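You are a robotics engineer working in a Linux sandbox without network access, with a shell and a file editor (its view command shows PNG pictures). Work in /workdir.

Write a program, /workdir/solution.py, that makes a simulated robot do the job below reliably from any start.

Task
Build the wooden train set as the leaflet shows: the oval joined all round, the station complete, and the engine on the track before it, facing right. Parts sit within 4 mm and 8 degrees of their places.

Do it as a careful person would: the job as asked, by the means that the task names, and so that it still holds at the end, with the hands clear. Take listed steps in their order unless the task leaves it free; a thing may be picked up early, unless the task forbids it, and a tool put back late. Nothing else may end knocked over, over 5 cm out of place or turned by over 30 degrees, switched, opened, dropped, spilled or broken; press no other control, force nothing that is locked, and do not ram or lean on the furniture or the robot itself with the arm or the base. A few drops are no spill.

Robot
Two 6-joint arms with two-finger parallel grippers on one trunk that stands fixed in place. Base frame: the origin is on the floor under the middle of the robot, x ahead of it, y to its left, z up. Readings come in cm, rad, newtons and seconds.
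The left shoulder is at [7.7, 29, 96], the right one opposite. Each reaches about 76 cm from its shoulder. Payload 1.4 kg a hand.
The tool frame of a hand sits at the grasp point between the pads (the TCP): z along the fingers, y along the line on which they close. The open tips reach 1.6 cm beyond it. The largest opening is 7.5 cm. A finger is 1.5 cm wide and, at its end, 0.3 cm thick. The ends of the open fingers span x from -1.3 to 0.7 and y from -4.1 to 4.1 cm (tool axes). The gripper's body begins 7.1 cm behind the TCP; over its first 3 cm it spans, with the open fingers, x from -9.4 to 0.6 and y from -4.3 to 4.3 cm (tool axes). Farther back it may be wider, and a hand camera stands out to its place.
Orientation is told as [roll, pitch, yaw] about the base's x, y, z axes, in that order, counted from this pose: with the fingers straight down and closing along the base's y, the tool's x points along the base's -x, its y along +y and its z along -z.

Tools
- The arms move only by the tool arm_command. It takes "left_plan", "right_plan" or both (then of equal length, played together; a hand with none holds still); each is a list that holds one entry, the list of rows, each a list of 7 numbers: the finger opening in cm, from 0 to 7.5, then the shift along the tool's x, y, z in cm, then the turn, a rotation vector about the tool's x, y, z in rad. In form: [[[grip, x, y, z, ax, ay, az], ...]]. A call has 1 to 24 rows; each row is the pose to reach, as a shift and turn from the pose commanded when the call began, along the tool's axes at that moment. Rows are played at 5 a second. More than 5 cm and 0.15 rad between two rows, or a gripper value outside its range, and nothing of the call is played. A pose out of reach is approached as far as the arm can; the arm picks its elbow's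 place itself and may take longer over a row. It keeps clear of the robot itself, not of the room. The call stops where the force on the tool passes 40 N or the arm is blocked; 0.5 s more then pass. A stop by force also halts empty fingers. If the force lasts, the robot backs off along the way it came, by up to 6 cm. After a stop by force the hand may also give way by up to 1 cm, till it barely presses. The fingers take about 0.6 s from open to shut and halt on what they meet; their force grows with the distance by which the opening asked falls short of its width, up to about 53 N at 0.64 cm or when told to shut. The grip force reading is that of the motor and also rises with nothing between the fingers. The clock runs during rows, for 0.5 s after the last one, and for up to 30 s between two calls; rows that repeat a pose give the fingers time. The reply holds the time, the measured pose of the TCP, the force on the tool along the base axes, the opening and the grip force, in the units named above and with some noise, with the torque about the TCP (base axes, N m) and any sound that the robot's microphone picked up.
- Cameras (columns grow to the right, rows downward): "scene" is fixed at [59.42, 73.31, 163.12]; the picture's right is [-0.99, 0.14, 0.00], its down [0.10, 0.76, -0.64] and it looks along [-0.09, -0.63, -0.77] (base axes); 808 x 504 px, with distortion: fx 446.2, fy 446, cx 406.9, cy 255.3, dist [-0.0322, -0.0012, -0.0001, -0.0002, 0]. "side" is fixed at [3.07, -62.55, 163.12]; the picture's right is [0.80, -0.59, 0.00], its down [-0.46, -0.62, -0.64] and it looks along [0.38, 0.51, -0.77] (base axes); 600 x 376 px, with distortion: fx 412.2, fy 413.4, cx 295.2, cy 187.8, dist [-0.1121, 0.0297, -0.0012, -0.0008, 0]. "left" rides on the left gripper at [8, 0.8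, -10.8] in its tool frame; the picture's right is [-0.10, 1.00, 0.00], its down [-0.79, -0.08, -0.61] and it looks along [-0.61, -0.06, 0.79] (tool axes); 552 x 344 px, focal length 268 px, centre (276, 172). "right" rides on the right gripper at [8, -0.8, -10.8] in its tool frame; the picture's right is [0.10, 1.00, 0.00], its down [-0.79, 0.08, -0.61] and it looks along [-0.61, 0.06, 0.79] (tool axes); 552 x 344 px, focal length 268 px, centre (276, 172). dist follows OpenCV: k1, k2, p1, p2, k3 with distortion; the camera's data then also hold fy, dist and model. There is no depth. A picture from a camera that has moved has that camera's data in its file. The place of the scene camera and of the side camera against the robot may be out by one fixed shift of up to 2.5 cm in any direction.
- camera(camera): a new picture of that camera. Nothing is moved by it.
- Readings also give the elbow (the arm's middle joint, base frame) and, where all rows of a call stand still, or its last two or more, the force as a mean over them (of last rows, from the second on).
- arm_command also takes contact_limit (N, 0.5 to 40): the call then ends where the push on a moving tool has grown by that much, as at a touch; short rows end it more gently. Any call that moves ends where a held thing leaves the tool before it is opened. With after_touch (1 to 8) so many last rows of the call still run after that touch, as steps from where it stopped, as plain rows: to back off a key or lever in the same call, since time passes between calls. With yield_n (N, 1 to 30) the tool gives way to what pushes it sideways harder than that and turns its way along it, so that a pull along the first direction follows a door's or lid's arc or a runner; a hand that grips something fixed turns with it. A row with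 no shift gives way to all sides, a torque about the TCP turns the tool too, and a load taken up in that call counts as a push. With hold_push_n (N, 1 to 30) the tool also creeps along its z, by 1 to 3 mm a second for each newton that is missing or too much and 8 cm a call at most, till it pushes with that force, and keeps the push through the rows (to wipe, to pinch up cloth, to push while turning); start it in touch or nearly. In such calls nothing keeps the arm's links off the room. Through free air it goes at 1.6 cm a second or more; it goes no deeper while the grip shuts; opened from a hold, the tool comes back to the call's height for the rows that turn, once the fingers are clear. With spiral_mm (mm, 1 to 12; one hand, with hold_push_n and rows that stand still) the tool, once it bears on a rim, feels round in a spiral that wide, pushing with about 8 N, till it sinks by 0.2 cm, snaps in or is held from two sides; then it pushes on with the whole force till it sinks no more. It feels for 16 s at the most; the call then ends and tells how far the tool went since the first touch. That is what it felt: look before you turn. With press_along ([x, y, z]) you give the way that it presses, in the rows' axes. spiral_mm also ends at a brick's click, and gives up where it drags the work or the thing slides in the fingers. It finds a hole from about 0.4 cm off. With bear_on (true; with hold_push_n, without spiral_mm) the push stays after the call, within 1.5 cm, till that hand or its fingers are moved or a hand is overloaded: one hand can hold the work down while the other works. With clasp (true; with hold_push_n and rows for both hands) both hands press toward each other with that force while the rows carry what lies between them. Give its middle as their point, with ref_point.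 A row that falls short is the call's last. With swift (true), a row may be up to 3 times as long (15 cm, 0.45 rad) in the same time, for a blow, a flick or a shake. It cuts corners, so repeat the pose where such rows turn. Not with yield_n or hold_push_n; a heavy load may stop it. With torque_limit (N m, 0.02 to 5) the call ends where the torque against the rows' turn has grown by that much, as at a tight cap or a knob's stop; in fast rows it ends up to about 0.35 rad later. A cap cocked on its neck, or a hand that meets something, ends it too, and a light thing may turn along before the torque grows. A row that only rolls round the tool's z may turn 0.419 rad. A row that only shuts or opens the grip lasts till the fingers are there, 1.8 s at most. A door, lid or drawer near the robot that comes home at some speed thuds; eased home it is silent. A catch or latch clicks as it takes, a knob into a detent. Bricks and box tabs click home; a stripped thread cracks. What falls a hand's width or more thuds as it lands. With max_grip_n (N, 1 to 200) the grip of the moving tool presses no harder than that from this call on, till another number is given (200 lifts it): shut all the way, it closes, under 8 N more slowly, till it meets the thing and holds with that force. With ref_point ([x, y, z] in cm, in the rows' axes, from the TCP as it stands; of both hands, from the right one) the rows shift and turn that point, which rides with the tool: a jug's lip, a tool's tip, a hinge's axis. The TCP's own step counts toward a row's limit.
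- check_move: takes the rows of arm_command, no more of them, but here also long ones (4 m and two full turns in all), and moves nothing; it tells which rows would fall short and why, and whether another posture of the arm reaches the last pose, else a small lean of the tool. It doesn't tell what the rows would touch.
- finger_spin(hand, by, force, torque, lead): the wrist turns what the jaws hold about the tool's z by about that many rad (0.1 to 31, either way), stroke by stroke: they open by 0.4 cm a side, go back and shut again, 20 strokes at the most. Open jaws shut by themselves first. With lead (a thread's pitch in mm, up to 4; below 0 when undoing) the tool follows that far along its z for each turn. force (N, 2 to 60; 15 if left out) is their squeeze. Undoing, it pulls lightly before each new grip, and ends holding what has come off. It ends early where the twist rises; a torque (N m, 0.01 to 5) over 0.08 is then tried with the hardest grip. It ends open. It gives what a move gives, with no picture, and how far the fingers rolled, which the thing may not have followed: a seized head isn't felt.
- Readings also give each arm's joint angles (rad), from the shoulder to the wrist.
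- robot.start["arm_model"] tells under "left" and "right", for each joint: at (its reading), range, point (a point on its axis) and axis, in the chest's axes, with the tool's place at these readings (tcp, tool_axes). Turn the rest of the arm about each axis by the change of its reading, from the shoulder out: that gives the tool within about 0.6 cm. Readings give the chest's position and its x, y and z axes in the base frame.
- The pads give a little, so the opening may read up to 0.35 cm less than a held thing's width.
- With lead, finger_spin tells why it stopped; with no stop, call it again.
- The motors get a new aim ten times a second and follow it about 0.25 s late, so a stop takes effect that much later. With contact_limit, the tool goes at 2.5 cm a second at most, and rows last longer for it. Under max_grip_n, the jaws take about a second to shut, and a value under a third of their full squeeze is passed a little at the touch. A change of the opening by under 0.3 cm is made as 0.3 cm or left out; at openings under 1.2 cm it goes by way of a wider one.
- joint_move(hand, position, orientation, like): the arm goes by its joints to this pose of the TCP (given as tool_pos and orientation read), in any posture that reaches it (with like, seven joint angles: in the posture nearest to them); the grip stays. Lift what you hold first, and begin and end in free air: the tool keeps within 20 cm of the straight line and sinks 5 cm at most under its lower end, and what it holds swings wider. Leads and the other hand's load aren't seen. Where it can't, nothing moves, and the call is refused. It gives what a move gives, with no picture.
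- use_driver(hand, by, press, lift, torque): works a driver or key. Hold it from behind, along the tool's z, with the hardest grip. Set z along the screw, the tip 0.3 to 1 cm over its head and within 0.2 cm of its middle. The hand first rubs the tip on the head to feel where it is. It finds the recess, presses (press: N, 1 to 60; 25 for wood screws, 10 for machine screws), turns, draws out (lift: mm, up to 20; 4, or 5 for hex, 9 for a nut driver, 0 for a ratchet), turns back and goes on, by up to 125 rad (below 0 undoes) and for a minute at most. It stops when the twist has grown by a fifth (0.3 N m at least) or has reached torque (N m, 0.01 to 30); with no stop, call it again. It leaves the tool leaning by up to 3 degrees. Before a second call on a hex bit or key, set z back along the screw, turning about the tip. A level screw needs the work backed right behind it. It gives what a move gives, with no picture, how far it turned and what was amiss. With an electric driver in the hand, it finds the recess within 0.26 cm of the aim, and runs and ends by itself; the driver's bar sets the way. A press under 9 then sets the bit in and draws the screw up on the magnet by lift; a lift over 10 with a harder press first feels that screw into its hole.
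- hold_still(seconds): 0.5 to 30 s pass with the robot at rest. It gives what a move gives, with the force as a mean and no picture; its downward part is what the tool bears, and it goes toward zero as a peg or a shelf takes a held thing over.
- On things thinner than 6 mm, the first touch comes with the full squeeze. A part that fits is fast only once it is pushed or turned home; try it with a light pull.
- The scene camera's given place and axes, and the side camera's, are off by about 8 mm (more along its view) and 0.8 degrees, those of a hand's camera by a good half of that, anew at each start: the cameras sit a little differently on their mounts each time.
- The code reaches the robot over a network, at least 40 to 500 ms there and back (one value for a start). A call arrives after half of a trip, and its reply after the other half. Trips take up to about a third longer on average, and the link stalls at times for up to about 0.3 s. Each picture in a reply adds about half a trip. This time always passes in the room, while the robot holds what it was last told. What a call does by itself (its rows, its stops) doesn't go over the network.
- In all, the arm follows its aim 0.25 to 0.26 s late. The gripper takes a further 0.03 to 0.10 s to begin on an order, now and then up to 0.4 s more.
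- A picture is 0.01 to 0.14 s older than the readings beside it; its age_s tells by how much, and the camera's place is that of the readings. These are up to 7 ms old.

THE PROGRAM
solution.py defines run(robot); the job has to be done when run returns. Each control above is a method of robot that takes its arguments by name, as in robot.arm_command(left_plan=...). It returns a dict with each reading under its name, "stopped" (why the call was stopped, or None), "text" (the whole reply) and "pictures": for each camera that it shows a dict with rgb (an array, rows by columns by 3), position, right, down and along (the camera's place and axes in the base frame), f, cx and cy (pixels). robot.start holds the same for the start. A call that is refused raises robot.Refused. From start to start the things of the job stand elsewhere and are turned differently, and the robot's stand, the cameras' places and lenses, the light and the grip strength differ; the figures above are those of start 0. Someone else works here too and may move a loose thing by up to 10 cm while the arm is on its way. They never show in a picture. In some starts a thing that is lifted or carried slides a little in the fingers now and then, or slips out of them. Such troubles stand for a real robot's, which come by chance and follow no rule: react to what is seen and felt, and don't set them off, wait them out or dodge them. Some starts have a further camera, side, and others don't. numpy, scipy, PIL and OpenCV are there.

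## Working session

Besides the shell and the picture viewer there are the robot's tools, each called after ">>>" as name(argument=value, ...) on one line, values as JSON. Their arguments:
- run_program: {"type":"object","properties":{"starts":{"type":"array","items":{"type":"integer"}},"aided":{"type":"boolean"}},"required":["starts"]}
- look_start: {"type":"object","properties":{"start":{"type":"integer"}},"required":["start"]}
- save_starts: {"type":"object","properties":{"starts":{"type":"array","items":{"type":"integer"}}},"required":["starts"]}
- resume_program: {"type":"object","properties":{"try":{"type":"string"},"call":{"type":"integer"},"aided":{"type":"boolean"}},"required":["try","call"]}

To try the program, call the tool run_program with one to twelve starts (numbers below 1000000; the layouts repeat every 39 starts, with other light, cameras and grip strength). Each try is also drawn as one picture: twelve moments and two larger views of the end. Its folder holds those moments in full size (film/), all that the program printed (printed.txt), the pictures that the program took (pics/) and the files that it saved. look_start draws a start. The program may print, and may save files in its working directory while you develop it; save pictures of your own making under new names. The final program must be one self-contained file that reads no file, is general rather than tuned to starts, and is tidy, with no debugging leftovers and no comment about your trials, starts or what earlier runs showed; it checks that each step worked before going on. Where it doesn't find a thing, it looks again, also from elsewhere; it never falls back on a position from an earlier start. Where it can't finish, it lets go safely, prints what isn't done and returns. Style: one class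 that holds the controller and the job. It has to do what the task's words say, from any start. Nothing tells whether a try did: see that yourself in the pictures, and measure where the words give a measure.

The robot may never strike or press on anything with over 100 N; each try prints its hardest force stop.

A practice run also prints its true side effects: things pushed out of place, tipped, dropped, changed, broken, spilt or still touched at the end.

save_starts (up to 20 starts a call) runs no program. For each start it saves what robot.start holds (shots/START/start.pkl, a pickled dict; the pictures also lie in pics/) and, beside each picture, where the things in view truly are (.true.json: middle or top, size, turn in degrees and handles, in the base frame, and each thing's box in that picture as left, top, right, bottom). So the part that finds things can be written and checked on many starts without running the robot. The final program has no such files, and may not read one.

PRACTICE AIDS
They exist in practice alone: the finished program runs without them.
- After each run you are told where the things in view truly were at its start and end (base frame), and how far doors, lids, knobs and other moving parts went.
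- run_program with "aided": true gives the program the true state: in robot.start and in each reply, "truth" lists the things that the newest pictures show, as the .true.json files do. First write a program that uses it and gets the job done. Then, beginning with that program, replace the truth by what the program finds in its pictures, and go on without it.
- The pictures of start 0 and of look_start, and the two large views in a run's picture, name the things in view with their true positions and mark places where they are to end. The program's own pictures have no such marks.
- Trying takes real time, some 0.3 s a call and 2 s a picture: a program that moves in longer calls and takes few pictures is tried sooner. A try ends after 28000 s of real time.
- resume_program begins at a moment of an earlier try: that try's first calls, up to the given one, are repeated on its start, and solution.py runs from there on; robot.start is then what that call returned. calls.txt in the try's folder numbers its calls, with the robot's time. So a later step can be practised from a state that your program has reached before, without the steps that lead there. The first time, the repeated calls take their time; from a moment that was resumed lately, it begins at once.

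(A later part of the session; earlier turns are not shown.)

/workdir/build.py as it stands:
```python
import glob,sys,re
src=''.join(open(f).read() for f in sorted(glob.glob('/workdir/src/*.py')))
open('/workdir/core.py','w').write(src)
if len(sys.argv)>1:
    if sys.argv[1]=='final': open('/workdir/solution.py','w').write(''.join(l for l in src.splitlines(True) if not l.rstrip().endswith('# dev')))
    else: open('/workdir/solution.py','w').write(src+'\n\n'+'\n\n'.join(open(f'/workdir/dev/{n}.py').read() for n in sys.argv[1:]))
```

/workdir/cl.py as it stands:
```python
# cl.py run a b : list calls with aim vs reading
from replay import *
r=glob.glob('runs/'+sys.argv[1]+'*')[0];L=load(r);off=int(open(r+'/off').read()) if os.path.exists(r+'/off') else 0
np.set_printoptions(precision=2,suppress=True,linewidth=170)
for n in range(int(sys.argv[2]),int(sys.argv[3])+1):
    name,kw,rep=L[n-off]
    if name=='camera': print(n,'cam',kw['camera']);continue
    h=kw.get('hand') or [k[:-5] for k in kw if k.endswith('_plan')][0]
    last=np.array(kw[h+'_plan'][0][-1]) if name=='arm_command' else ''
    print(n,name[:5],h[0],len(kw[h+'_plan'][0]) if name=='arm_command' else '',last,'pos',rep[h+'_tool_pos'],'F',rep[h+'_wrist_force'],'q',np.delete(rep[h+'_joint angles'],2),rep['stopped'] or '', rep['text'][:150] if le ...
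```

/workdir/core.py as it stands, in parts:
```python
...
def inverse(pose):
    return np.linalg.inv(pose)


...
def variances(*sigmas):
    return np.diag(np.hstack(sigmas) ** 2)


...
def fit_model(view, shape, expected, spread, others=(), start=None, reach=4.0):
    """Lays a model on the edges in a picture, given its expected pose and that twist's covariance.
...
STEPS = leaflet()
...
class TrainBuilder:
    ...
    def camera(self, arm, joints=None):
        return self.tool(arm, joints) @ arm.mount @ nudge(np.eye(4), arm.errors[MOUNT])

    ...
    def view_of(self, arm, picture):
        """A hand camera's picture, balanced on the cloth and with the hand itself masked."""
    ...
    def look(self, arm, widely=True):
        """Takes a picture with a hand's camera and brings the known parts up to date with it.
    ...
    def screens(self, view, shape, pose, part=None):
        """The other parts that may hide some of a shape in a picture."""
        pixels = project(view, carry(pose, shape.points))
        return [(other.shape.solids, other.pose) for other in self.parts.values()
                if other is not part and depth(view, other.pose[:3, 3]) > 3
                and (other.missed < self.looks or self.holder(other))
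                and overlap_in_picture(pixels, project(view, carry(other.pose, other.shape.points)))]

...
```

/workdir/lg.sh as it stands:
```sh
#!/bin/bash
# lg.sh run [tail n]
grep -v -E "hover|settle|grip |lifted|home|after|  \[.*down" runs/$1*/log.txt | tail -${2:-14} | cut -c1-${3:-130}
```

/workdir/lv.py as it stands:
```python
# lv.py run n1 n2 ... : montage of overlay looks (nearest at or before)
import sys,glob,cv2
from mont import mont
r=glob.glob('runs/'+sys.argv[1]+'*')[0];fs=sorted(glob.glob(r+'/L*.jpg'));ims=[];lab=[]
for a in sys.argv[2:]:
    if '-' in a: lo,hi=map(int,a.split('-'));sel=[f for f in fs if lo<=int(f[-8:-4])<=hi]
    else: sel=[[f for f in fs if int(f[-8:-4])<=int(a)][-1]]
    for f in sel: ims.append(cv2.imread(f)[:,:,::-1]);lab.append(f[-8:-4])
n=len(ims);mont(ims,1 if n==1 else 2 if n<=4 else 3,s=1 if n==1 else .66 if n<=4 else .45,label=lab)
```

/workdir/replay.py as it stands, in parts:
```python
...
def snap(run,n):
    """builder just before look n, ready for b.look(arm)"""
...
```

```bash
cd /workdir && ./lg.sh 027_start40 100 100
```

```text
[732 t=1097] search ['signal'] [ 28. -18.   0.]
[734 t=1100] search ['signal'] [28.  0.  0.]
[737 t=1107] search ['signal'] [28. 18.  0.]
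[739 t=1110] search ['signal'] [28. 36.  0.]
[741 t=1115] search ['signal'] [ 48. -36.   0.]
[744 t=1121] search ['signal'] [ 48. -18.   0.]
[746 t=1125] search ['signal'] [48.  0.  0.]
[748 t=1128] search ['signal'] [48. 18.  0.]
[751 t=1135] search ['signal'] [48. 36.  0.]
[753 t=1139] search ['signal'] [48. 54.  0.]
[755 t=1142] search ['signal'] [ 66. -36.   0.]
[758 t=1149] search ['signal'] [ 66. -18.   0.]
[760 t=1152] search ['signal'] [66.  0.  0.]
[762 t=1154] search ['signal'] [66. 18.  0.]
[765 t=1162] search ['signal'] [ 83.14 -22.42   1.5 ]
[768 t=1171] search ['signal'] [66. 36.  0.]
[771 t=1177] search ['signal'] [66. 54.  0.]
Trying again: the signal is not to be found
[776 t=1184] doubt 11 [49.27 35.02 -1.07]
[778 t=1188] doubt 11 [49.05 35.07 -0.86]
[780 t=1192] touch up 8 0.35
[794 t=1204] search ['signal'] [ 28. -36.   0.]
[797 t=1210] search ['signal'] [ 28. -18.   0.]
[800 t=1216] search ['signal'] [28.  0.  0.]
[803 t=1224] search ['signal'] [28. 18.  0.]
[805 t=1229] search ['signal'] [28. 36.  0.]
[807 t=1232] search ['signal'] [28. 54.  0.]
[809 t=1236] search ['signal'] [ 48. -36.   0.]
[812 t=1243] search ['signal'] [ 48. -18.   0.]
[814 t=1246] search ['signal'] [48.  0.  0.]
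[817 t=1253] search ['signal'] [ 43.28 -29.54   1.5 ]
[820 t=1261] search ['signal'] [48. 18.  0.]
[823 t=1268] search ['signal'] [48. 36.  0.]
[825 t=1271] search ['signal'] [48. 54.  0.]
[827 t=1275] search ['signal'] [ 66. -36.   0.]
[830 t=1282] search ['signal'] [ 66. -18.   0.]
[832 t=1285] search ['signal'] [66.  0.  0.]
[834 t=1288] search ['signal'] [66. 18.  0.]
[837 t=1295] search ['signal'] [66. 36.  0.]
[839 t=1297] search ['signal'] [66. 54.  0.]
Trying again: the signal is not to be found
[844 t=1303] touch up 1 1.4
[857 t=1317] search ['signal'] [ 28. -36.   0.]
[860 t=1326] search ['signal'] [ 28. -18.   0.]
[862 t=1330] search ['signal'] [28.  0.  0.]
[865 t=1337] search ['signal'] [28. 18.  0.]
[867 t=1342] search ['signal'] [28. 36.  0.]
[869 t=1346] search ['signal'] [28. 54.  0.]
[871 t=1350] search ['signal'] [ 48. -36.   0.]
[874 t=1357] search ['signal'] [ 48. -18.   0.]
[876 t=1362] search ['signal'] [48.  0.  0.]
[878 t=1366] search ['signal'] [48. 18.  0.]
[881 t=1374] search ['signal'] [48. 36.  0.]
[884 t=1381] search ['signal'] [48. 54.  0.]
[886 t=1384] search ['signal'] [ 66. -36.   0.]
[889 t=1390] search ['signal'] [ 66. -18.   0.]
[892 t=1396] search ['signal'] [66.  0.  0.]
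[896 t=1406] search ['signal'] [66. 18.  0.]
[898 t=1409] search ['signal'] [66. 36.  0.]
[900 t=1414] search ['signal'] [66. 54.  0.]
Trying again: the signal is not to be found
[905 t=1419] search ['signal'] [ 28. -36.   0.]
[908 t=1426] search ['signal'] [ 28. -18.   0.]
[910 t=1428] search ['signal'] [28.  0.  0.]
[912 t=1431] search ['signal'] [28. 18.  0.]
[915 t=1437] search ['signal'] [28. 36.  0.]
[917 t=1442] search ['signal'] [28. 54.  0.]
[920 t=1448] search ['signal'] [ 48. -36.   0.]
[923 t=1454] search ['signal'] [ 48. -18.   0.]
[925 t=1458] search ['signal'] [48.  0.  0.]
[927 t=1461] search ['signal'] [48. 18.  0.]
[930 t=1468] search ['signal'] [48. 36.  0.]
[932 t=1472] search ['signal'] [48. 54.  0.]
[935 t=1478] search ['signal'] [ 66. -36.   0.]
[938 t=1485] search ['signal'] [ 66. -18.   0.]
[940 t=1487] search ['signal'] [66.  0.  0.]
[943 t=1495] search ['signal'] [66. 18.  0.]
[945 t=1499] search ['signal'] [66. 36.  0.]
[948 t=1506] search ['signal'] [66. 54.  0.]
Trying again: the signal is not to be found
[953 t=1512] search ['signal'] [ 28. -36.   0.]
[956 t=1518] search ['signal'] [ 28. -18.   0.]
[958 t=1520] search ['signal'] [28.  0.  0.]
[961 t=1527] search ['signal'] [28. 18.  0.]
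[963 t=1530] search ['signal'] [28. 36.  0.]
[965 t=1532] search ['signal'] [28. 54.  0.]
[967 t=1536] search ['signal'] [ 48. -36.   0.]
[970 t=1541] search ['signal'] [ 48. -18.   0.]
[973 t=1548] search ['signal'] [48.  0.  0.]
[975 t=1553] search ['signal'] [48. 18.  0.]
[978 t=1560] search ['signal'] [48. 36.  0.]
[980 t=1562] search ['signal'] [48. 54.  0.]
[982 t=1565] search ['signal'] [ 66. -36.   0.]
[985 t=1574] search ['signal'] [ 66. -18.   0.]
[987 t=1578] search ['signal'] [66.  0.  0.]
[991 t=1587] search ['signal'] [66. 18.  0.]
[993 t=1590] search ['signal'] [66. 36.  0.]
[995 t=1593] search ['signal'] [66. 54.  0.]
Trying again: the signal is not to be found
[1001 t=1602] END sta 0.0/0.0/0, cur 0.6/0.3/0, cur 1.1/0.2/0, cur 0.3/0.2/0, cur 5.1/0.2/2, str 0.1
```

```bash
cd /workdir && cat > lg.sh <<'E'
#!/bin/bash
grep -v '^  \[' /workdir/runs/$1*/log.txt | grep -v 'search \[' | tail -${2:-30} | cut -c1-${3:-130}
E
cat > tr.sh <<'E'
#!/bin/bash
# troubles of a batch
for d in /workdir/runs/$1*; do echo "== $(basename $d)"; grep -v 'search \[' $d/log.txt | grep -B1 -A1 --no-group-separator 'Trying\|Error' | cut -c1-${2:-110} | uniq | head -${3:-24}; done
E
chmod +x tr.sh; ./tr.sh 027_start43; ./tr.sh 027_start40 110 30; python3 cl.py 027_start44 318 324; python3 cl.py 027_start61 555 558 x;  python3 cl.py 027_start75 30 38; grep -n "left the tool" runs/027_start61/log.txt | cut -c1-600
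```

```text
== 027_start43
  [462] after tree r d=[0.2 0.5 0. ] rot=[-0.   0.2 -0. ] q=0.71 w=4.06
Trying again: the tree is not to be found
[520 t=742] doubt 13 [ 25.71 -26.28   0.02]
Trying again: the tree is not to be found
[568 t=843] doubt 12 [35.73 13.8   0.5 ]
Trying again: the tree is not to be found
[761 t=1238] touch up 9 2.35
  [773] settle curve l d=[-0.7  0.1  1.1] rot=[-0.  -0.2 -0.3] q=0.92 w=3.96
Trying again: the tree is not to be found
[868 t=1439] END sta 0.0/0.0/0, cur 0.9/0.0/1, cur 1.3/0.1/0, cur 1.2/0.1/0, cur 1.2/0.1/0, str 1.0/0.2/0, cur
== 027_start40
  [40] grip station l d=[ 0.7  0.6 -4.6] rot=[0.1 0.  0. ] q=0.99 w=5.76
Trying again: the fingers did not close on the station as they should
[44 t=61] step 0 station [37.44  7.94] 1.35 True 0.0
  [455] after signal r d=[-0.5  0.   0.1] rot=[ 0.  -0.2 -0.1] q=0.89 w=2.48
Trying again: the signal is not to be found
[658 t=948] doubt 10 [28.77  6.32  0.89]
Trying again: the signal is not to be found
[716 t=1066] doubt 11 [85.58 -5.56 -0.  ]
[719 t=1074] doubt 11 [85.58 -5.56 -0.  ]
Trying again: the signal is not to be found
[776 t=1184] doubt 11 [49.27 35.02 -1.07]
  [791] settle curve l d=[-0.1  0.5  0.7] rot=[ 0.  -0.1  0.1] q=0.78 w=3.96
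Trying again: the signal is not to be found
[844 t=1303] touch up 1 1.4
  [854] settle curve l d=[-0.7  0.3  0.2] rot=[ 0.2 -0.1 -0.1] q=0.88 w=3.96
Trying again: the signal is not to be found
[1001 t=1602] END sta 0.0/0.0/0, cur 0.6/0.3/0, cur 1.1/0.2/0, cur 0.3/0.2/0, cur 5.1/0.2/2, str 0.1/0.2/0, cu
318 arm_c l 10 [  5.06  -0.75  21.43 -16.59   0.     0.04   0.33] pos [25.0, 41.12, 94.74] F [0.4, -0.5, -0.9] q [-0.44 -0.03  1.99  1.19  1.58 -0.43]  
319 arm_c r 10 [ 7.15  6.49 21.83 10.89  0.05  0.32 -0.6 ] pos [18.8, -19.09, 87.36] F [0.0, -1.4, 0.9] q [0.64 0.17 2.19 1.08 1.52 0.04]  
320 cam right
321 arm_c r 4 [ 7.15 -1.72 -0.21  6.26  0.    0.01  0.  ] pos [18.78, -19.17, 87.36] F [-0.2, 0.4, 0.7] q [0.64 0.17 2.19 1.09 1.52 0.04]  
322 arm_c r 1 [ 7.15  0.55  0.07 -2.12 -0.   -0.01 -0.  ] pos [18.67, -19.19, 89.17] F [-0.9, -0.4, -2.0] q [0.64 0.13 2.15 1.17 1.52 0.04]  
323 joint r   pos [18.68, -19.22, 89.15] F [0.2, -0.1, 0.1] q [0.64 0.13 2.15 1.16 1.52 0.04]  
324 cam right
555 cam left
556 arm_c l 13 [ 0.    5.68 11.27 -4.37  0.76 -0.05  0.66] pos [65.82, 21.53, 80.78] F [-3.9, 1.2, 0.0] q [0.23 1.05 1.07 0.36 2.01 0.47] stopped in row 5 (left hand): the held thing left the tool; the commanded pose is now the measured one time_s: 699.1
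left_tool_pos: [65.82, 21.53, 80.78]
left_orientation: [0.023, -0.777, 0.391]
left_wrist_force: [-3.9, 1.2, 0.0]
left_moment: [-0.01, -0
557 arm_c l 1 [ 0.   -1.83 -0.03 -1.71  0.   -0.01 -0.  ] pos [65.99, 21.54, 82.9] F [-1.2, 0.1, -2.7] q [0.23 1.03 1.02 0.43 2.01 0.47]  time_s: 699.9
left_tool_pos: [65.99, 21.54, 82.9]
left_orientation: [0.023, -0.775, 0.391]
left_wrist_force: [-1.2, 0.1, -2.7]
left_moment: [-0.01, -0
558 joint l   pos [66.02, 21.48, 82.96] F [-8.6, 2.7, 0.2] q [0.23 1.03 1.02 0.44 2.01 0.47]  time_s: 700.7
left_tool_pos: [66.02, 21.48, 82.96]
left_orientation: [0.025, -0.775, 0.389]
left_wrist_force: [-8.6, 2.7, 0.2]
left_moment: [-0.02, 0.
30 cam left
31 arm_c l 3 [ 5.75 -0.54 -0.16  5.73  0.   -0.   -0.01] pos [36.49, 9.21, 78.34] F [-0.2, 0.1, 2.2] q [0.5  0.74 1.63 0.83 1.55 0.76]  
32 cam left
33 arm_c l 1 [ 5.75 -0.02  0.02  0.55 -0.    0.   -0.  ] pos [36.54, 9.31, 77.78] F [0.1, -0.8, 0.5] q [0.5  0.75 1.63 0.81 1.55 0.76]  
34 arm_c l 1 [ 5.75  0.01 -0.08  0.8   0.   -0.    0.  ] pos [36.53, 9.22, 77.02] F [0.3, -0.8, 1.7] q [0.5  0.77 1.64 0.79 1.54 0.76]  
35 arm_c l 2 [ 0.  0.  0.  0.  0. -0. -0.] pos [36.5, 9.19, 77.05] F [-1.6, 0.2, 0.8] q [0.5  0.77 1.64 0.79 1.54 0.76] stopped in row 1 (left hand): the force on the tool passed its limit at 40 N (the readings are from after the stop); the commanded pose is now the measured one 
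36 arm_c l 2 [ 5.44  0.    0.    0.    0.   -0.   -0.  ] pos [36.58, 9.21, 77.03] F [-0.1, 0.1, -0.7] q [0.5  0.77 1.64 0.79 1.55 0.76]  
37 arm_c l 4 [ 5.44  0.26  0.14 -9.01  0.01 -0.01  0.  ] pos [36.61, 9.34, 85.74] F [-3.8, 2.6, -1.1] q [0.5  0.62 1.52 1.06 1.55 0.76]  
38 joint l   pos [36.62, 9.35, 85.74] F [1.8, -1.1, 0.4] q [0.5  0.61 1.52 1.05 1.55 0.76]  
164:Trying again: the left arm was stopped: stopped in row 5 (left hand): the held thing left the tool; the commanded pose is now the measured one
```

```bash
cd /workdir && grep -n -A16 'step 13 tree' runs/027_start43/log.txt | head -24 | cut -c1-130; grep -A24 'step 11 signal' runs/027_start40/log.txt | tail -26 | cut -c1-130; python3 cl.py 027_start43 458 468;  python3 lv.py 027_start43 448-472
```

```text
135:[443 t=582] step 13 tree [ 53.56 -40.72] 0.51 True 0.0
136-  [449] grip tree r d=[-0.5  0.5  1. ] rot=[-0.1 -0.3 -0.2] q=0.78 w=4.52
137-  [452] lifted tree r d=[0.  2.3 0.9] rot=[ 1.7 -0.4  0. ] q=0.72 w=2.96
138-  [457] hover tree r d=[-0.3 -1.3 17.3] rot=[-0.2  0.3 -0. ] q=0.72 w=2.96
139-  [459] home tree r d=[0.1 0.5 6.1] rot=[-0.   0.2 -0. ] q=0.71 w=2.96
140-  [462] after tree r d=[0.2 0.5 0. ] rot=[-0.   0.2 -0. ] q=0.71 w=4.06
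141-[462 t=611] search ['tree'] [21.55 70.75  1.5 ]
142-[465 t=619] search ['tree'] [ 50.82 -17.85   1.5 ]
143-[468 t=626] search ['tree'] [19.23 28.84  1.5 ]
144-[471 t=632] search ['tree'] [ 25.43 -51.36   1.5 ]
145-[474 t=636] search ['tree'] [ 79.83 -22.85   1.5 ]
146-[476 t=640] search ['tree'] [ 28. -36.   0.]
147-[478 t=644] search ['tree'] [ 28. -18.   0.]
148-[480 t=649] search ['tree'] [28.  0.  0.]
149-[482 t=654] search ['tree'] [28. 18.  0.]
150-[485 t=662] search ['tree'] [28. 36.  0.]
151-[487 t=666] search ['tree'] [28. 54.  0.]
[435 t=508] doubt 11 [ 50.15 -19.9   -0.17]
[437 t=512] step 11 signal [ 50.02 -19.88] 0.5 True 0.0
  [443] grip signal r d=[0.  0.6 0.9] rot=[ 0.1 -0.2 -0. ] q=0.67 w=2.92
  [446] lifted signal r d=[ 0.4  2.5 -1. ] rot=[-1.3 -0.9 -1.5] q=0.92 w=1.4
  [450] hover signal r d=[-1.  -0.2 18.2] rot=[-0.1 -0.1 -0.2] q=0.98 w=1.4
  [452] home signal r d=[-0.6  0.   8.4] rot=[ 0.  -0.2 -0.1] q=0.89 w=1.4
  [455] after signal r d=[-0.5  0.   0.1] rot=[ 0.  -0.2 -0.1] q=0.89 w=2.48
[455 t=530] search ['signal'] [67.73 -0.88  1.5 ]
[457 t=535] search ['signal'] [27.31 53.91  1.5 ]
[461 t=545] search ['signal'] [34.05 47.34  1.5 ]
[463 t=550] search ['signal'] [50.14 22.72  1.5 ]
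[465 t=554] search ['signal'] [58.21 32.6   1.5 ]
[467 t=558] search ['signal'] [65.77  8.59  1.5 ]
[469 t=562] search ['signal'] [ 85.59 -16.95   1.5 ]
[472 t=569] search ['signal'] [37.54 53.45  1.5 ]
[475 t=577] search ['signal'] [66.08 29.96  1.5 ]
[478 t=583] search ['signal'] [ 90.53 -22.53   1.5 ]
[481 t=589] search ['signal'] [ 28. -36.   0.]
[483 t=594] search ['signal'] [ 28. -18.   0.]
[485 t=597] search ['signal'] [28.  0.  0.]
[487 t=600] search ['signal'] [28. 18.  0.]
[490 t=607] search ['signal'] [28. 36.  0.]
[492 t=609] search ['signal'] [ 48. -36.   0.]
[495 t=616] search ['signal'] [ 48. -18.   0.]
[497 t=619] search ['signal'] [48.  0.  0.]
[500 t=628] search ['signal'] [48. 36.  0.]
458 arm_c r 5 [ 0.   -0.17 -0.04  1.17 -0.    0.   -0.  ] pos [35.31, -1.36, 79.15] F [-2.8, -1.8, 2.5] q [0.64 0.79 1.51 0.86 1.49 1.14]  
459 cam right
460 arm_c r 2 [ 4.06  0.    0.   -0.   -0.    0.    0.  ] pos [35.21, -1.37, 79.06] F [-1.3, -0.7, 0.1] q [0.65 0.79 1.52 0.86 1.49 1.14]  
461 arm_c r 6 [ 4.06  0.36  0.21 -6.5  -0.01 -0.   -0.  ] pos [35.32, -1.46, 85.04] F [0.1, -0.4, -0.7] q [0.64 0.7  1.42 1.05 1.49 1.14]  
462 cam right
463 arm_c r 14 [  4.06  -8.8  -39.6  -11.17   0.04  -0.07  -0.49] pos [25.24, -40.97, 95.12] F [3.2, -0.7, 1.7] q [-0.44 -0.04  1.98  1.2   1.57 -0.44]  
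464 arm_c l 13 [ 4.18  5.42 34.13  7.86 -0.03 -0.23 -0.27] pos [19.51, 75.15, 87.18] F [-1.6, -9.8, -2.0] q [-1.27  0.81  1.09  1.1   1.38 -0.98]  
465 cam left
466 arm_c l 12 [  4.18   2.07 -34.3   -8.69   0.03   0.22   0.27] pos [25.03, 41.12, 95.1] F [-0.1, 0.6, -0.3] q [-0.45 -0.05  1.99  1.19  1.56 -0.45]  
467 arm_c r 13 [  4.06 -22.86  19.63   7.68  -0.04   0.07   1.41] pos [47.89, -21.35, 87.43] F [-0.4, 0.3, -0.4] q [0.07 0.68 1.34 1.14 1.5  1.48]  
468 cam right
```

View /workdir/v/a.png

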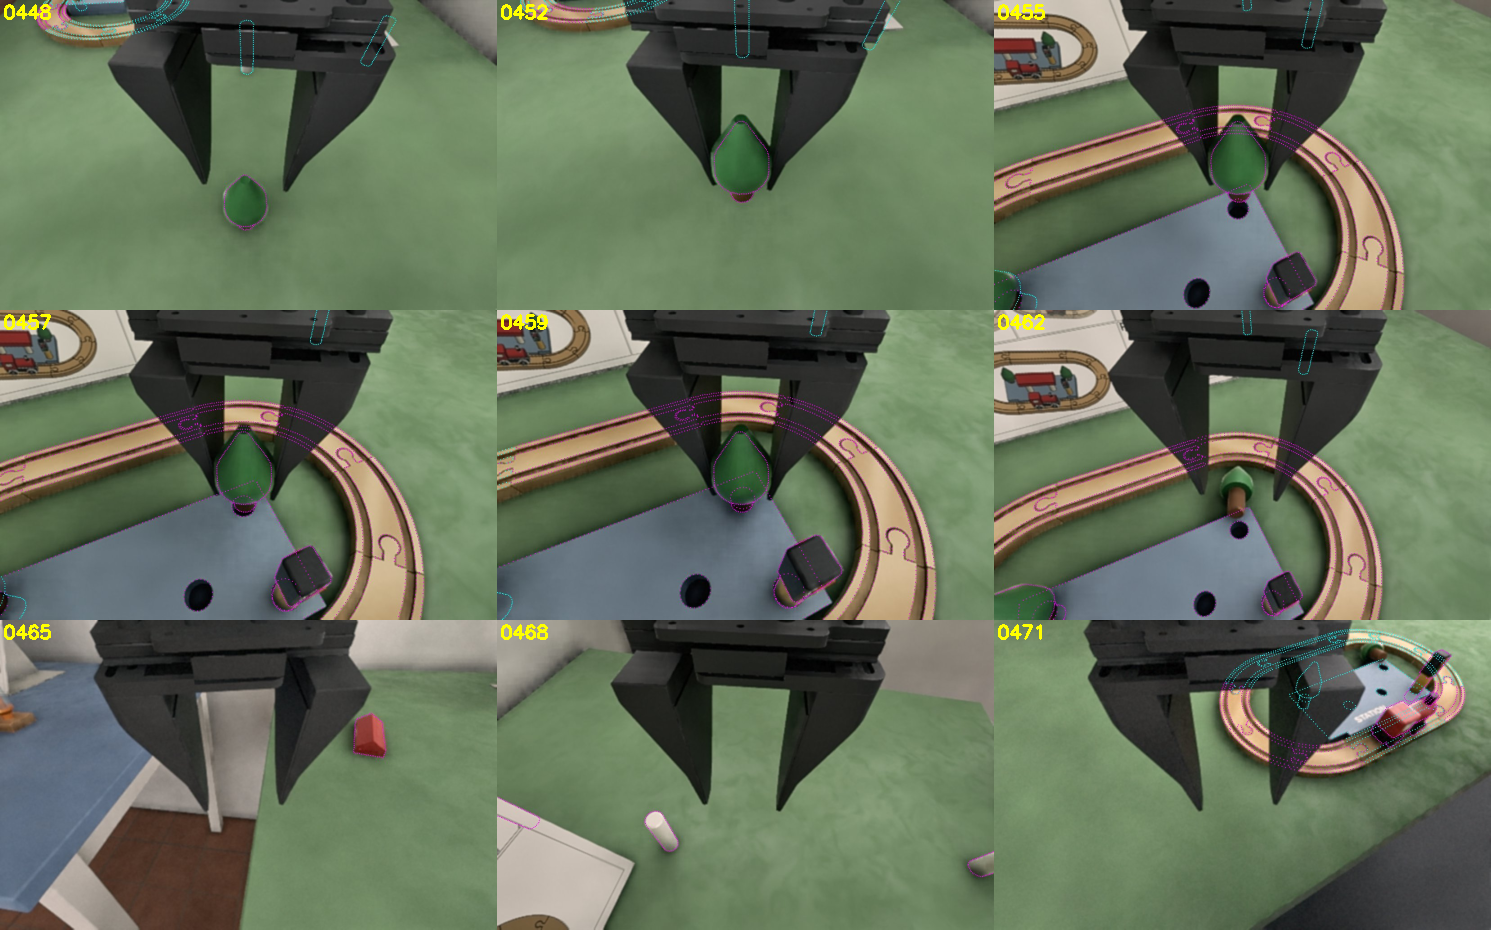

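```bash
cd /workdir && cat lc.py; python3 lc.py 027_start43 tree 446-460; cp v/a.png v/b.png; python3 lc.py 027_start40 signal 440-456
```

```text
# lc.py run kind n1 n2 ...: close crops of the fit of the nearest part of a kind
from replay import *
run,kind=sys.argv[1:3];ims=[];r=glob.glob('runs/'+run+'*')[0];ns=[int(f[-8:-4]) for f in sorted(glob.glob(r+'/K*.pkl'))];sel=[]
for a in sys.argv[3:]:
    lo,hi=(map(int,a.split('-')) if '-' in a else (int(a),int(a)));sel+=[n for n in ns if lo<=n<=hi]
for n in sel:
    b,arm,pic=snap(run,n);v=b.view_of(arm,pic);v.rgb=pic['rgb'];m=MODELS[kind]
    c=[p for p in b.parts.values() if p.kind==kind]
    if not c: continue
    p=min(c,key=lambda p:np.linalg.norm(p.pose[:3,3]-b.tool(arm)[:3,3]));oth=b.screens(v,m,p.pose,p)
    f=fit_model(v,m,p.pose,variances([.03]*3,[.15]*3),oth,None,4);Q=f.pose if f else p.pose
    P,N,pa,w=model_edges(v,m,Q);allp=project(v,P);k=in_sight(v,P,oth);P,N,pa=P[k],N[k],pa[k];px=project(v,P);of=find_edges(v,P,N,pa,2) if k.any() else px[:,0]
    ims.append(crop(v,allp,[px,px+of[:,None]*N],S=330));print(n,f and (round(f.quality,2),round(float(f.sight),2),(twist_to(Q,p.pose)[3:]*10).round(1).tolist()))
mont(ims,4,s=1,label=[str(n) for n in sel])
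446 (np.float64(0.74), 1.0, [-0.1, -0.9, -1.5])
448 (np.float64(0.78), 1.0, [0.1, 0.5, 0.0])
452 (np.float64(0.72), 0.62, [-0.1, 2.2, 0.3])
455 (np.float64(0.75), 0.63, [0.3, -0.1, -0.7])
457 (np.float64(0.7), 0.62, [-0.0, -0.2, -0.0])
459 (np.float64(0.69), 0.48, [0.5, -0.1, -0.1])
441 (np.float64(0.72), 1.0, [0.8, -0.8, -2.0])
446 (np.float64(0.8), 0.51, [-0.1, 0.3, -0.7])
448 (np.float64(0.98), 0.5, [0.1, -0.3, -0.4])
450 (np.float64(0.98), 0.49, [0.2, 0.1, -0.8])
452 (np.float64(0.93), 0.37, [0.1, 0.2, -0.1])
455 (0.0, 0.81, [0.3, 0.6, 0.6])
```

View /workdir/v/b.png

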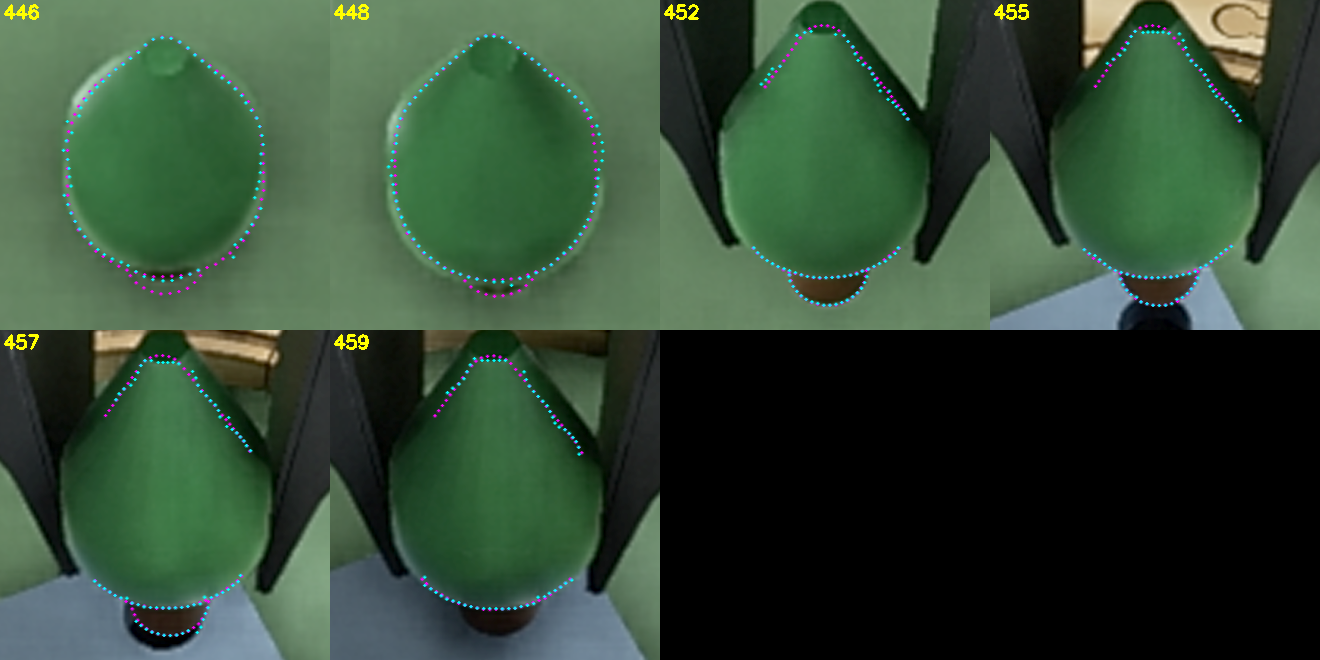

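View /workdir/v/a.png

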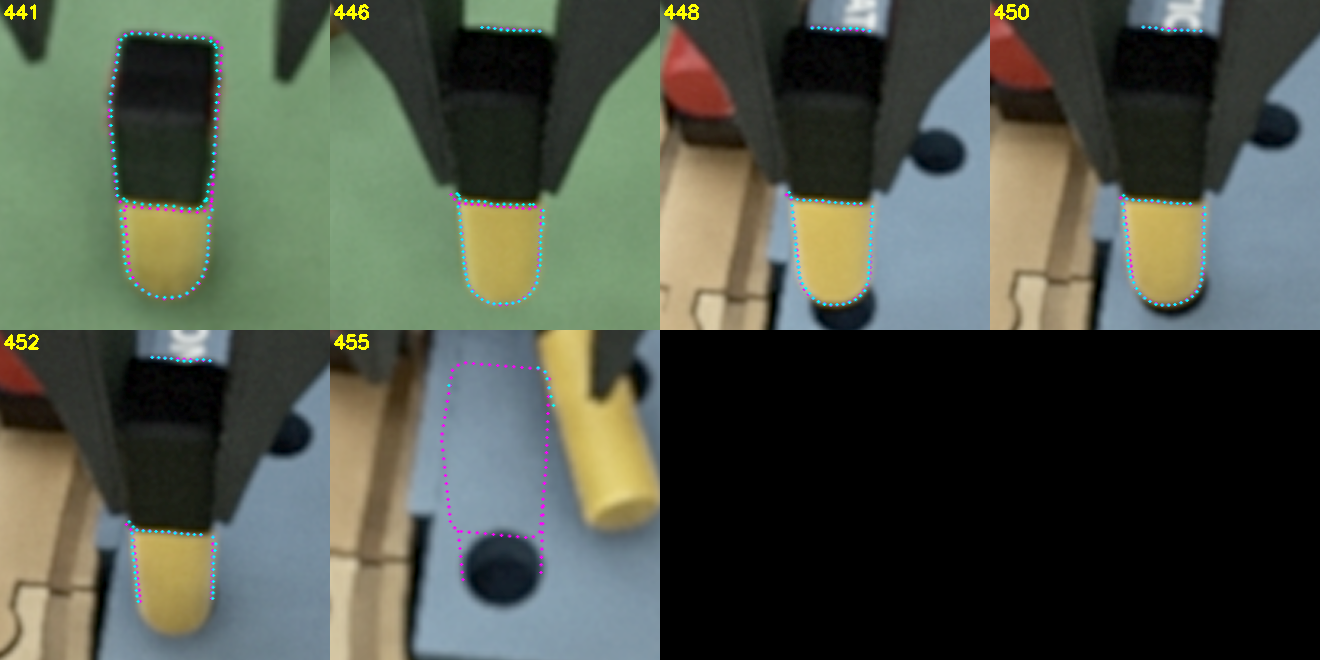

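```bash
cd /workdir && python3 cl.py 027_start40 447 454; cat > t29.py <<'E'
from replay import *
# free fits of station and held part in single pictures
def one(run,n):
    b,arm,pic=snap(run,n);v=b.view_of(arm,pic)
    st=b.occupants[0];h=arm.held
    f=fit_model(v,st.shape,st.pose,variances([.03]*3,[.4]*3),b.screens(v,st.shape,st.pose,st),None,5)
    f=fit_model(v,st.shape,st.pose,variances([.03]*3,[.4]*3),b.screens(v,st.shape,st.pose,st),f.pose,3)
    g=fit_model(v,h.shape,h.pose,variances([.02]*3,[.2]*3),[],None,3)
    step=min([s for s in STEPS if s.kind==h.kind],key=lambda s:np.linalg.norm((b.site@s.pose-h.pose)[:2,3]))
    rel=lambda S,H:(inverse(S@step.pose)@H)[:3,3]*10
    pre=rel(st.pose,h.pose);fr=rel(f.pose,h.pose);both=rel(f.pose,g.pose)
    b.look(arm,False)
    print(run,n,h.kind,'prior',pre.round(1),'free station',fr.round(1),'q %.2f/%d'%(f.quality,f.matches),'free both',both.round(1),'q %.2f'%g.quality,'post',rel(st.pose,h.pose).round(1),st.seen==b.looks)
if __name__=='__main__':
    for a in sys.argv[2:]: one(sys.argv[1],int(a))
E
python3 t29.py 027_start40 448 450 452; python3 t29.py 027_start43 455 457 459; grep -h 'home \(tree\|post\|signal\|roof\)' runs/02[47]*/log.txt | awk '{print $3,$0}' | sed 's/rot=.*//' | sort | awk -F'[' '{print $1,$3}' | tr -s ' ' | tr '\n' ';'
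```

```text
447 arm_c r 9 [  0.   -17.37  19.21  -1.86  -0.04  -0.05  -0.2 ] pos [34.25, -0.82, 84.64] F [4.3, 6.7, -0.7] q [ 0.86  0.68  1.44  0.98  1.54 -0.79]  
448 cam right
449 arm_c r 1 [ 0.    0.3   0.03  1.94 -0.01 -0.    0.02] pos [34.29, -0.73, 83.21] F [-3.0, -1.6, 2.2] q [ 0.86  0.69  1.48  0.92  1.53 -0.78]  
450 cam right
451 arm_c r 5 [ 0.    0.03  0.04  1.19 -0.   -0.   -0.01] pos [34.25, -0.7, 82.25] F [1.0, 1.2, 2.4] q [ 0.86  0.71  1.49  0.89  1.53 -0.78]  
452 cam right
453 arm_c r 2 [ 2.5  0.   0.  -0.   0.  -0.   0. ] pos [34.23, -0.76, 82.13] F [-0.6, -0.4, 1.6] q [ 0.86  0.71  1.49  0.89  1.53 -0.78]  
454 arm_c r 4 [ 2.5  -0.28 -0.13 -4.4   0.01 -0.01  0.  ] pos [34.18, -0.8, 85.66] F [-2.0, -2.2, -1.9] q [ 0.86  0.66  1.43  1.    1.53 -0.79]  
027_start40 448 signal prior [ 1.9 -0.2 32.9] free station [ 1.3 -1.3 32. ] q 0.85/295 free both [ 1.7 -1.2 31.8] q 0.98 post [ 1.5 -1.5 32.2] True
027_start40 450 signal prior [ 1.  -0.7 18.4] free station [-0.1 -1.  18.1] q 0.87/283 free both [-0.3 -0.8 17.2] q 0.98 post [ 0.2 -1.  18.2] True
027_start40 452 signal prior [ 0.1 -0.5  8.4] free station [ 0.  -0.6  8.4] q 0.82/262 free both [-0.5 -0.7  8.2] q 0.95 post [-0.  -0.6  8.4] True
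027_start43 455 tree prior [ 1.1  1.3 35.3] free station [ 1.8  1.5 34.2] q 0.97/142 free both [ 1.9  1.9 33.4] q 0.74 post [ 1.9  1.5 34.5] True
027_start43 457 tree prior [ 0.8 -1.  17.6] free station [ 1.2 -0.2 16.7] q 0.98/132 free both [ 1.3 -0.2 16.6] q 0.72 post [ 1.3 -0.3 17.3] True
027_start43 459 tree prior [0.5 0.3 5.6] free station [-0.6  0.1  5.7] q 0.91/111 free both [-0.7  0.3  5.7] q 0.74 post [-0.5  0.1  6.1] True
post -0.4 -0.5 6.1] ;post -0.4 -0.2 6.3] ;post -0.4 -0.1 6.2] ;post 0.1 -0.5 9.1] ;post -0.8 -0.6 5.2] ;post -0.8 -0.2 6. ] ;post -1.1 -0.1 6.1] ;post 0.5 -0.6 6.5] ;post -0.5 -0.6 6.1] ;post -0.1 -0.1 6.1] ;post 0.1 0.6 7.8] ;post -0.6 0.4 5.5] ;post 0.3 -0.6 7. ] ;post -0.1 -0.5 5.7] ;roof 0.2 0.8 0. ] ;roof -0.3 -0.4 -0.3] ;roof -0.6 1.5 0.7] ;roof -0.7 0.2 1.3] ;roof -0.5 0.2 0.4] ;roof -0.8 1.5 0.2] ;signal -0.6 0.9 6.5] ;signal -0.8 1.6 8. ] ;signal 0.1 -0.8 3.9] ;signal -0.1 0. 6.3] ;signal 0.5 0.5 8.1] ;signal 0.5 -0.1 7.2] ;signal -0. -0.5 6.9] ;signal -0.2 0.3 6.6] ;signal -0.6 0. 8.4] ;signal 0.3 -0.3 6.2] ;tree -0.1 1. 5.4] ;tree 0.6 -0.1 6.9] ;tree 0.4 0.1 6. ] ;tree 0.1 0.4 6.2] ;tree -0.5 -0.7 6.5] ;tree -0.2 0.2 7. ] ;tree -0.9 0.2 6.7] ;tree -0.2 -0.4 6.5] ;tree 1.1 -0.4 7.6] ;tree -0.4 0.3 5.7] ;tree 0.1 0.5 6.1] ;tree -0.6 0.2 5.9] ;tree 0.2 0.1 5.5] ;tree 0.1 -0.5 6.4] ;tree -0.3 -0.1 6.5] ;tree -0.4 0.4 5.5] ;tree -0.1 0.2 6.3] ;
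```

```bash
cd /workdir && cat > dev/exp.py <<'E'
def run(robot):
    r=robot.camera(camera='right')
    for t in r['truth']:
        if t['name'] in ('toy station','toy signal','toy tree'): print(t)
E
python3 build.py rec log exp
```

```text
(no output)
```

>>> resume_program(try="027_start40", call=452, aided=true)

```text
start 40: the program ran to its end; ended at 528 s after 1 calls; force stops 0; side effects: rail signal is still touched; picture: runs/028_start40/film.png
truly, at the start (base frame, cm): toy station middle [43.5, 7.3, 74.9], turned -91.0 degrees; curved track middle [57.8, -14.4, 74.6], turned -3.0 degrees; curved track middle [50.7, -25.3, 74.6], turned 91.0 degrees; curved track middle [42.3, -17.7, 74.6], turned -98.0 degrees; curved track middle [31.4, -21.1, 74.6], turned -98.0 degrees; straight track middle [37.5, -38.1, 74.6], turned 144.0 degrees; curved track middle [60.7, 35.1, 74.6], turned 12.0 degrees; curved track middle [52.0, 24.7, 74.6], turned 40.0 degrees; curved track middle [42.3, 37.4, 74.6], turned 92.0 degrees; curved track middle [34.5, 38.6, 74.6], turned -101.0 degrees; toy engine middle [39.7, 50.6, 76.6], turned -111.0 degrees; roof post middle [55.2, 2.7, 77.0], turned 38.0 degrees; roof post middle [44.6, -26.2, 77.0], turned -5.0 degrees; toy signal middle [71.1, -22.7, 77.5], turned -124.0 degrees; toy tree middle [50.1, 34.4, 77.3], turned -11.0 degrees; toy tree middle [67.1, -32.0, 77.3], turned 50.0 degrees
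truly, at the end (base frame, cm): toy station middle [34.8, 5.9, 74.9], turned -89.0 degrees; curved track middle [49.3, -4.5, 74.6], turned 69.0 degrees; curved track middle [44.4, -10.0, 74.6], turned 23.0 degrees; curved track middle [36.9, -10.6, 74.6], turned -22.0 degrees; curved track middle [30.7, 16.5, 74.6], turned -112.0 degrees; straight track middle [50.0, 6.9, 74.6], turned 90.0 degrees; curved track middle [35.8, 22.1, 74.6], turned -157.0 degrees; curved track middle [48.7, 17.4, 74.6], turned 113.0 degrees; curved track middle [31.4, -5.6, 74.6], turned -67.0 degrees; curved track middle [43.1, 22.4, 74.6], turned 158.0 degrees; toy engine middle [30.0, 6.0, 77.5], turned -89.0 degrees; roof post middle [55.2, 2.7, 77.0], turned 38.0 degrees; roof post middle [44.6, -26.2, 77.0], turned -5.0 degrees; toy signal middle [34.1, -1.9, 79.3], turned -88.0 degrees; toy tree middle [50.1, 34.4, 77.3], turned -11.0 degrees; toy tree middle [67.1, -32.0, 77.3], turned 50.0 degrees
{'name': 'toy station', 'centre': [34.8, 5.9, 74.9], 'size': [18.4, 13.6, 1.8], 'yaw': -89.0, 'tilt': 0, 'foot_top_z': [74.0, 75.8]}
{'name': 'toy signal', 'centre': [34.1, -1.9, 79.3], 'size': [1.5, 1.5, 7.0], 'yaw': -88.0, 'tilt': 2, 'foot_top_z': [75.8, 82.9]}
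{'name': 'toy tree', 'centre': [50.1, 34.4, 77.3], 'size': [3.2, 3.2, 6.6], 'yaw': -11.0, 'tilt': 0, 'foot_top_z': [74.0, 80.6]}
{'name': 'toy tree', 'centre': [67.1, -32.0, 77.3], 'size': [3.2, 3.2, 6.6], 'yaw': 50.0, 'tilt': 0, 'foot_top_z': [74.0, 80.6]}
```

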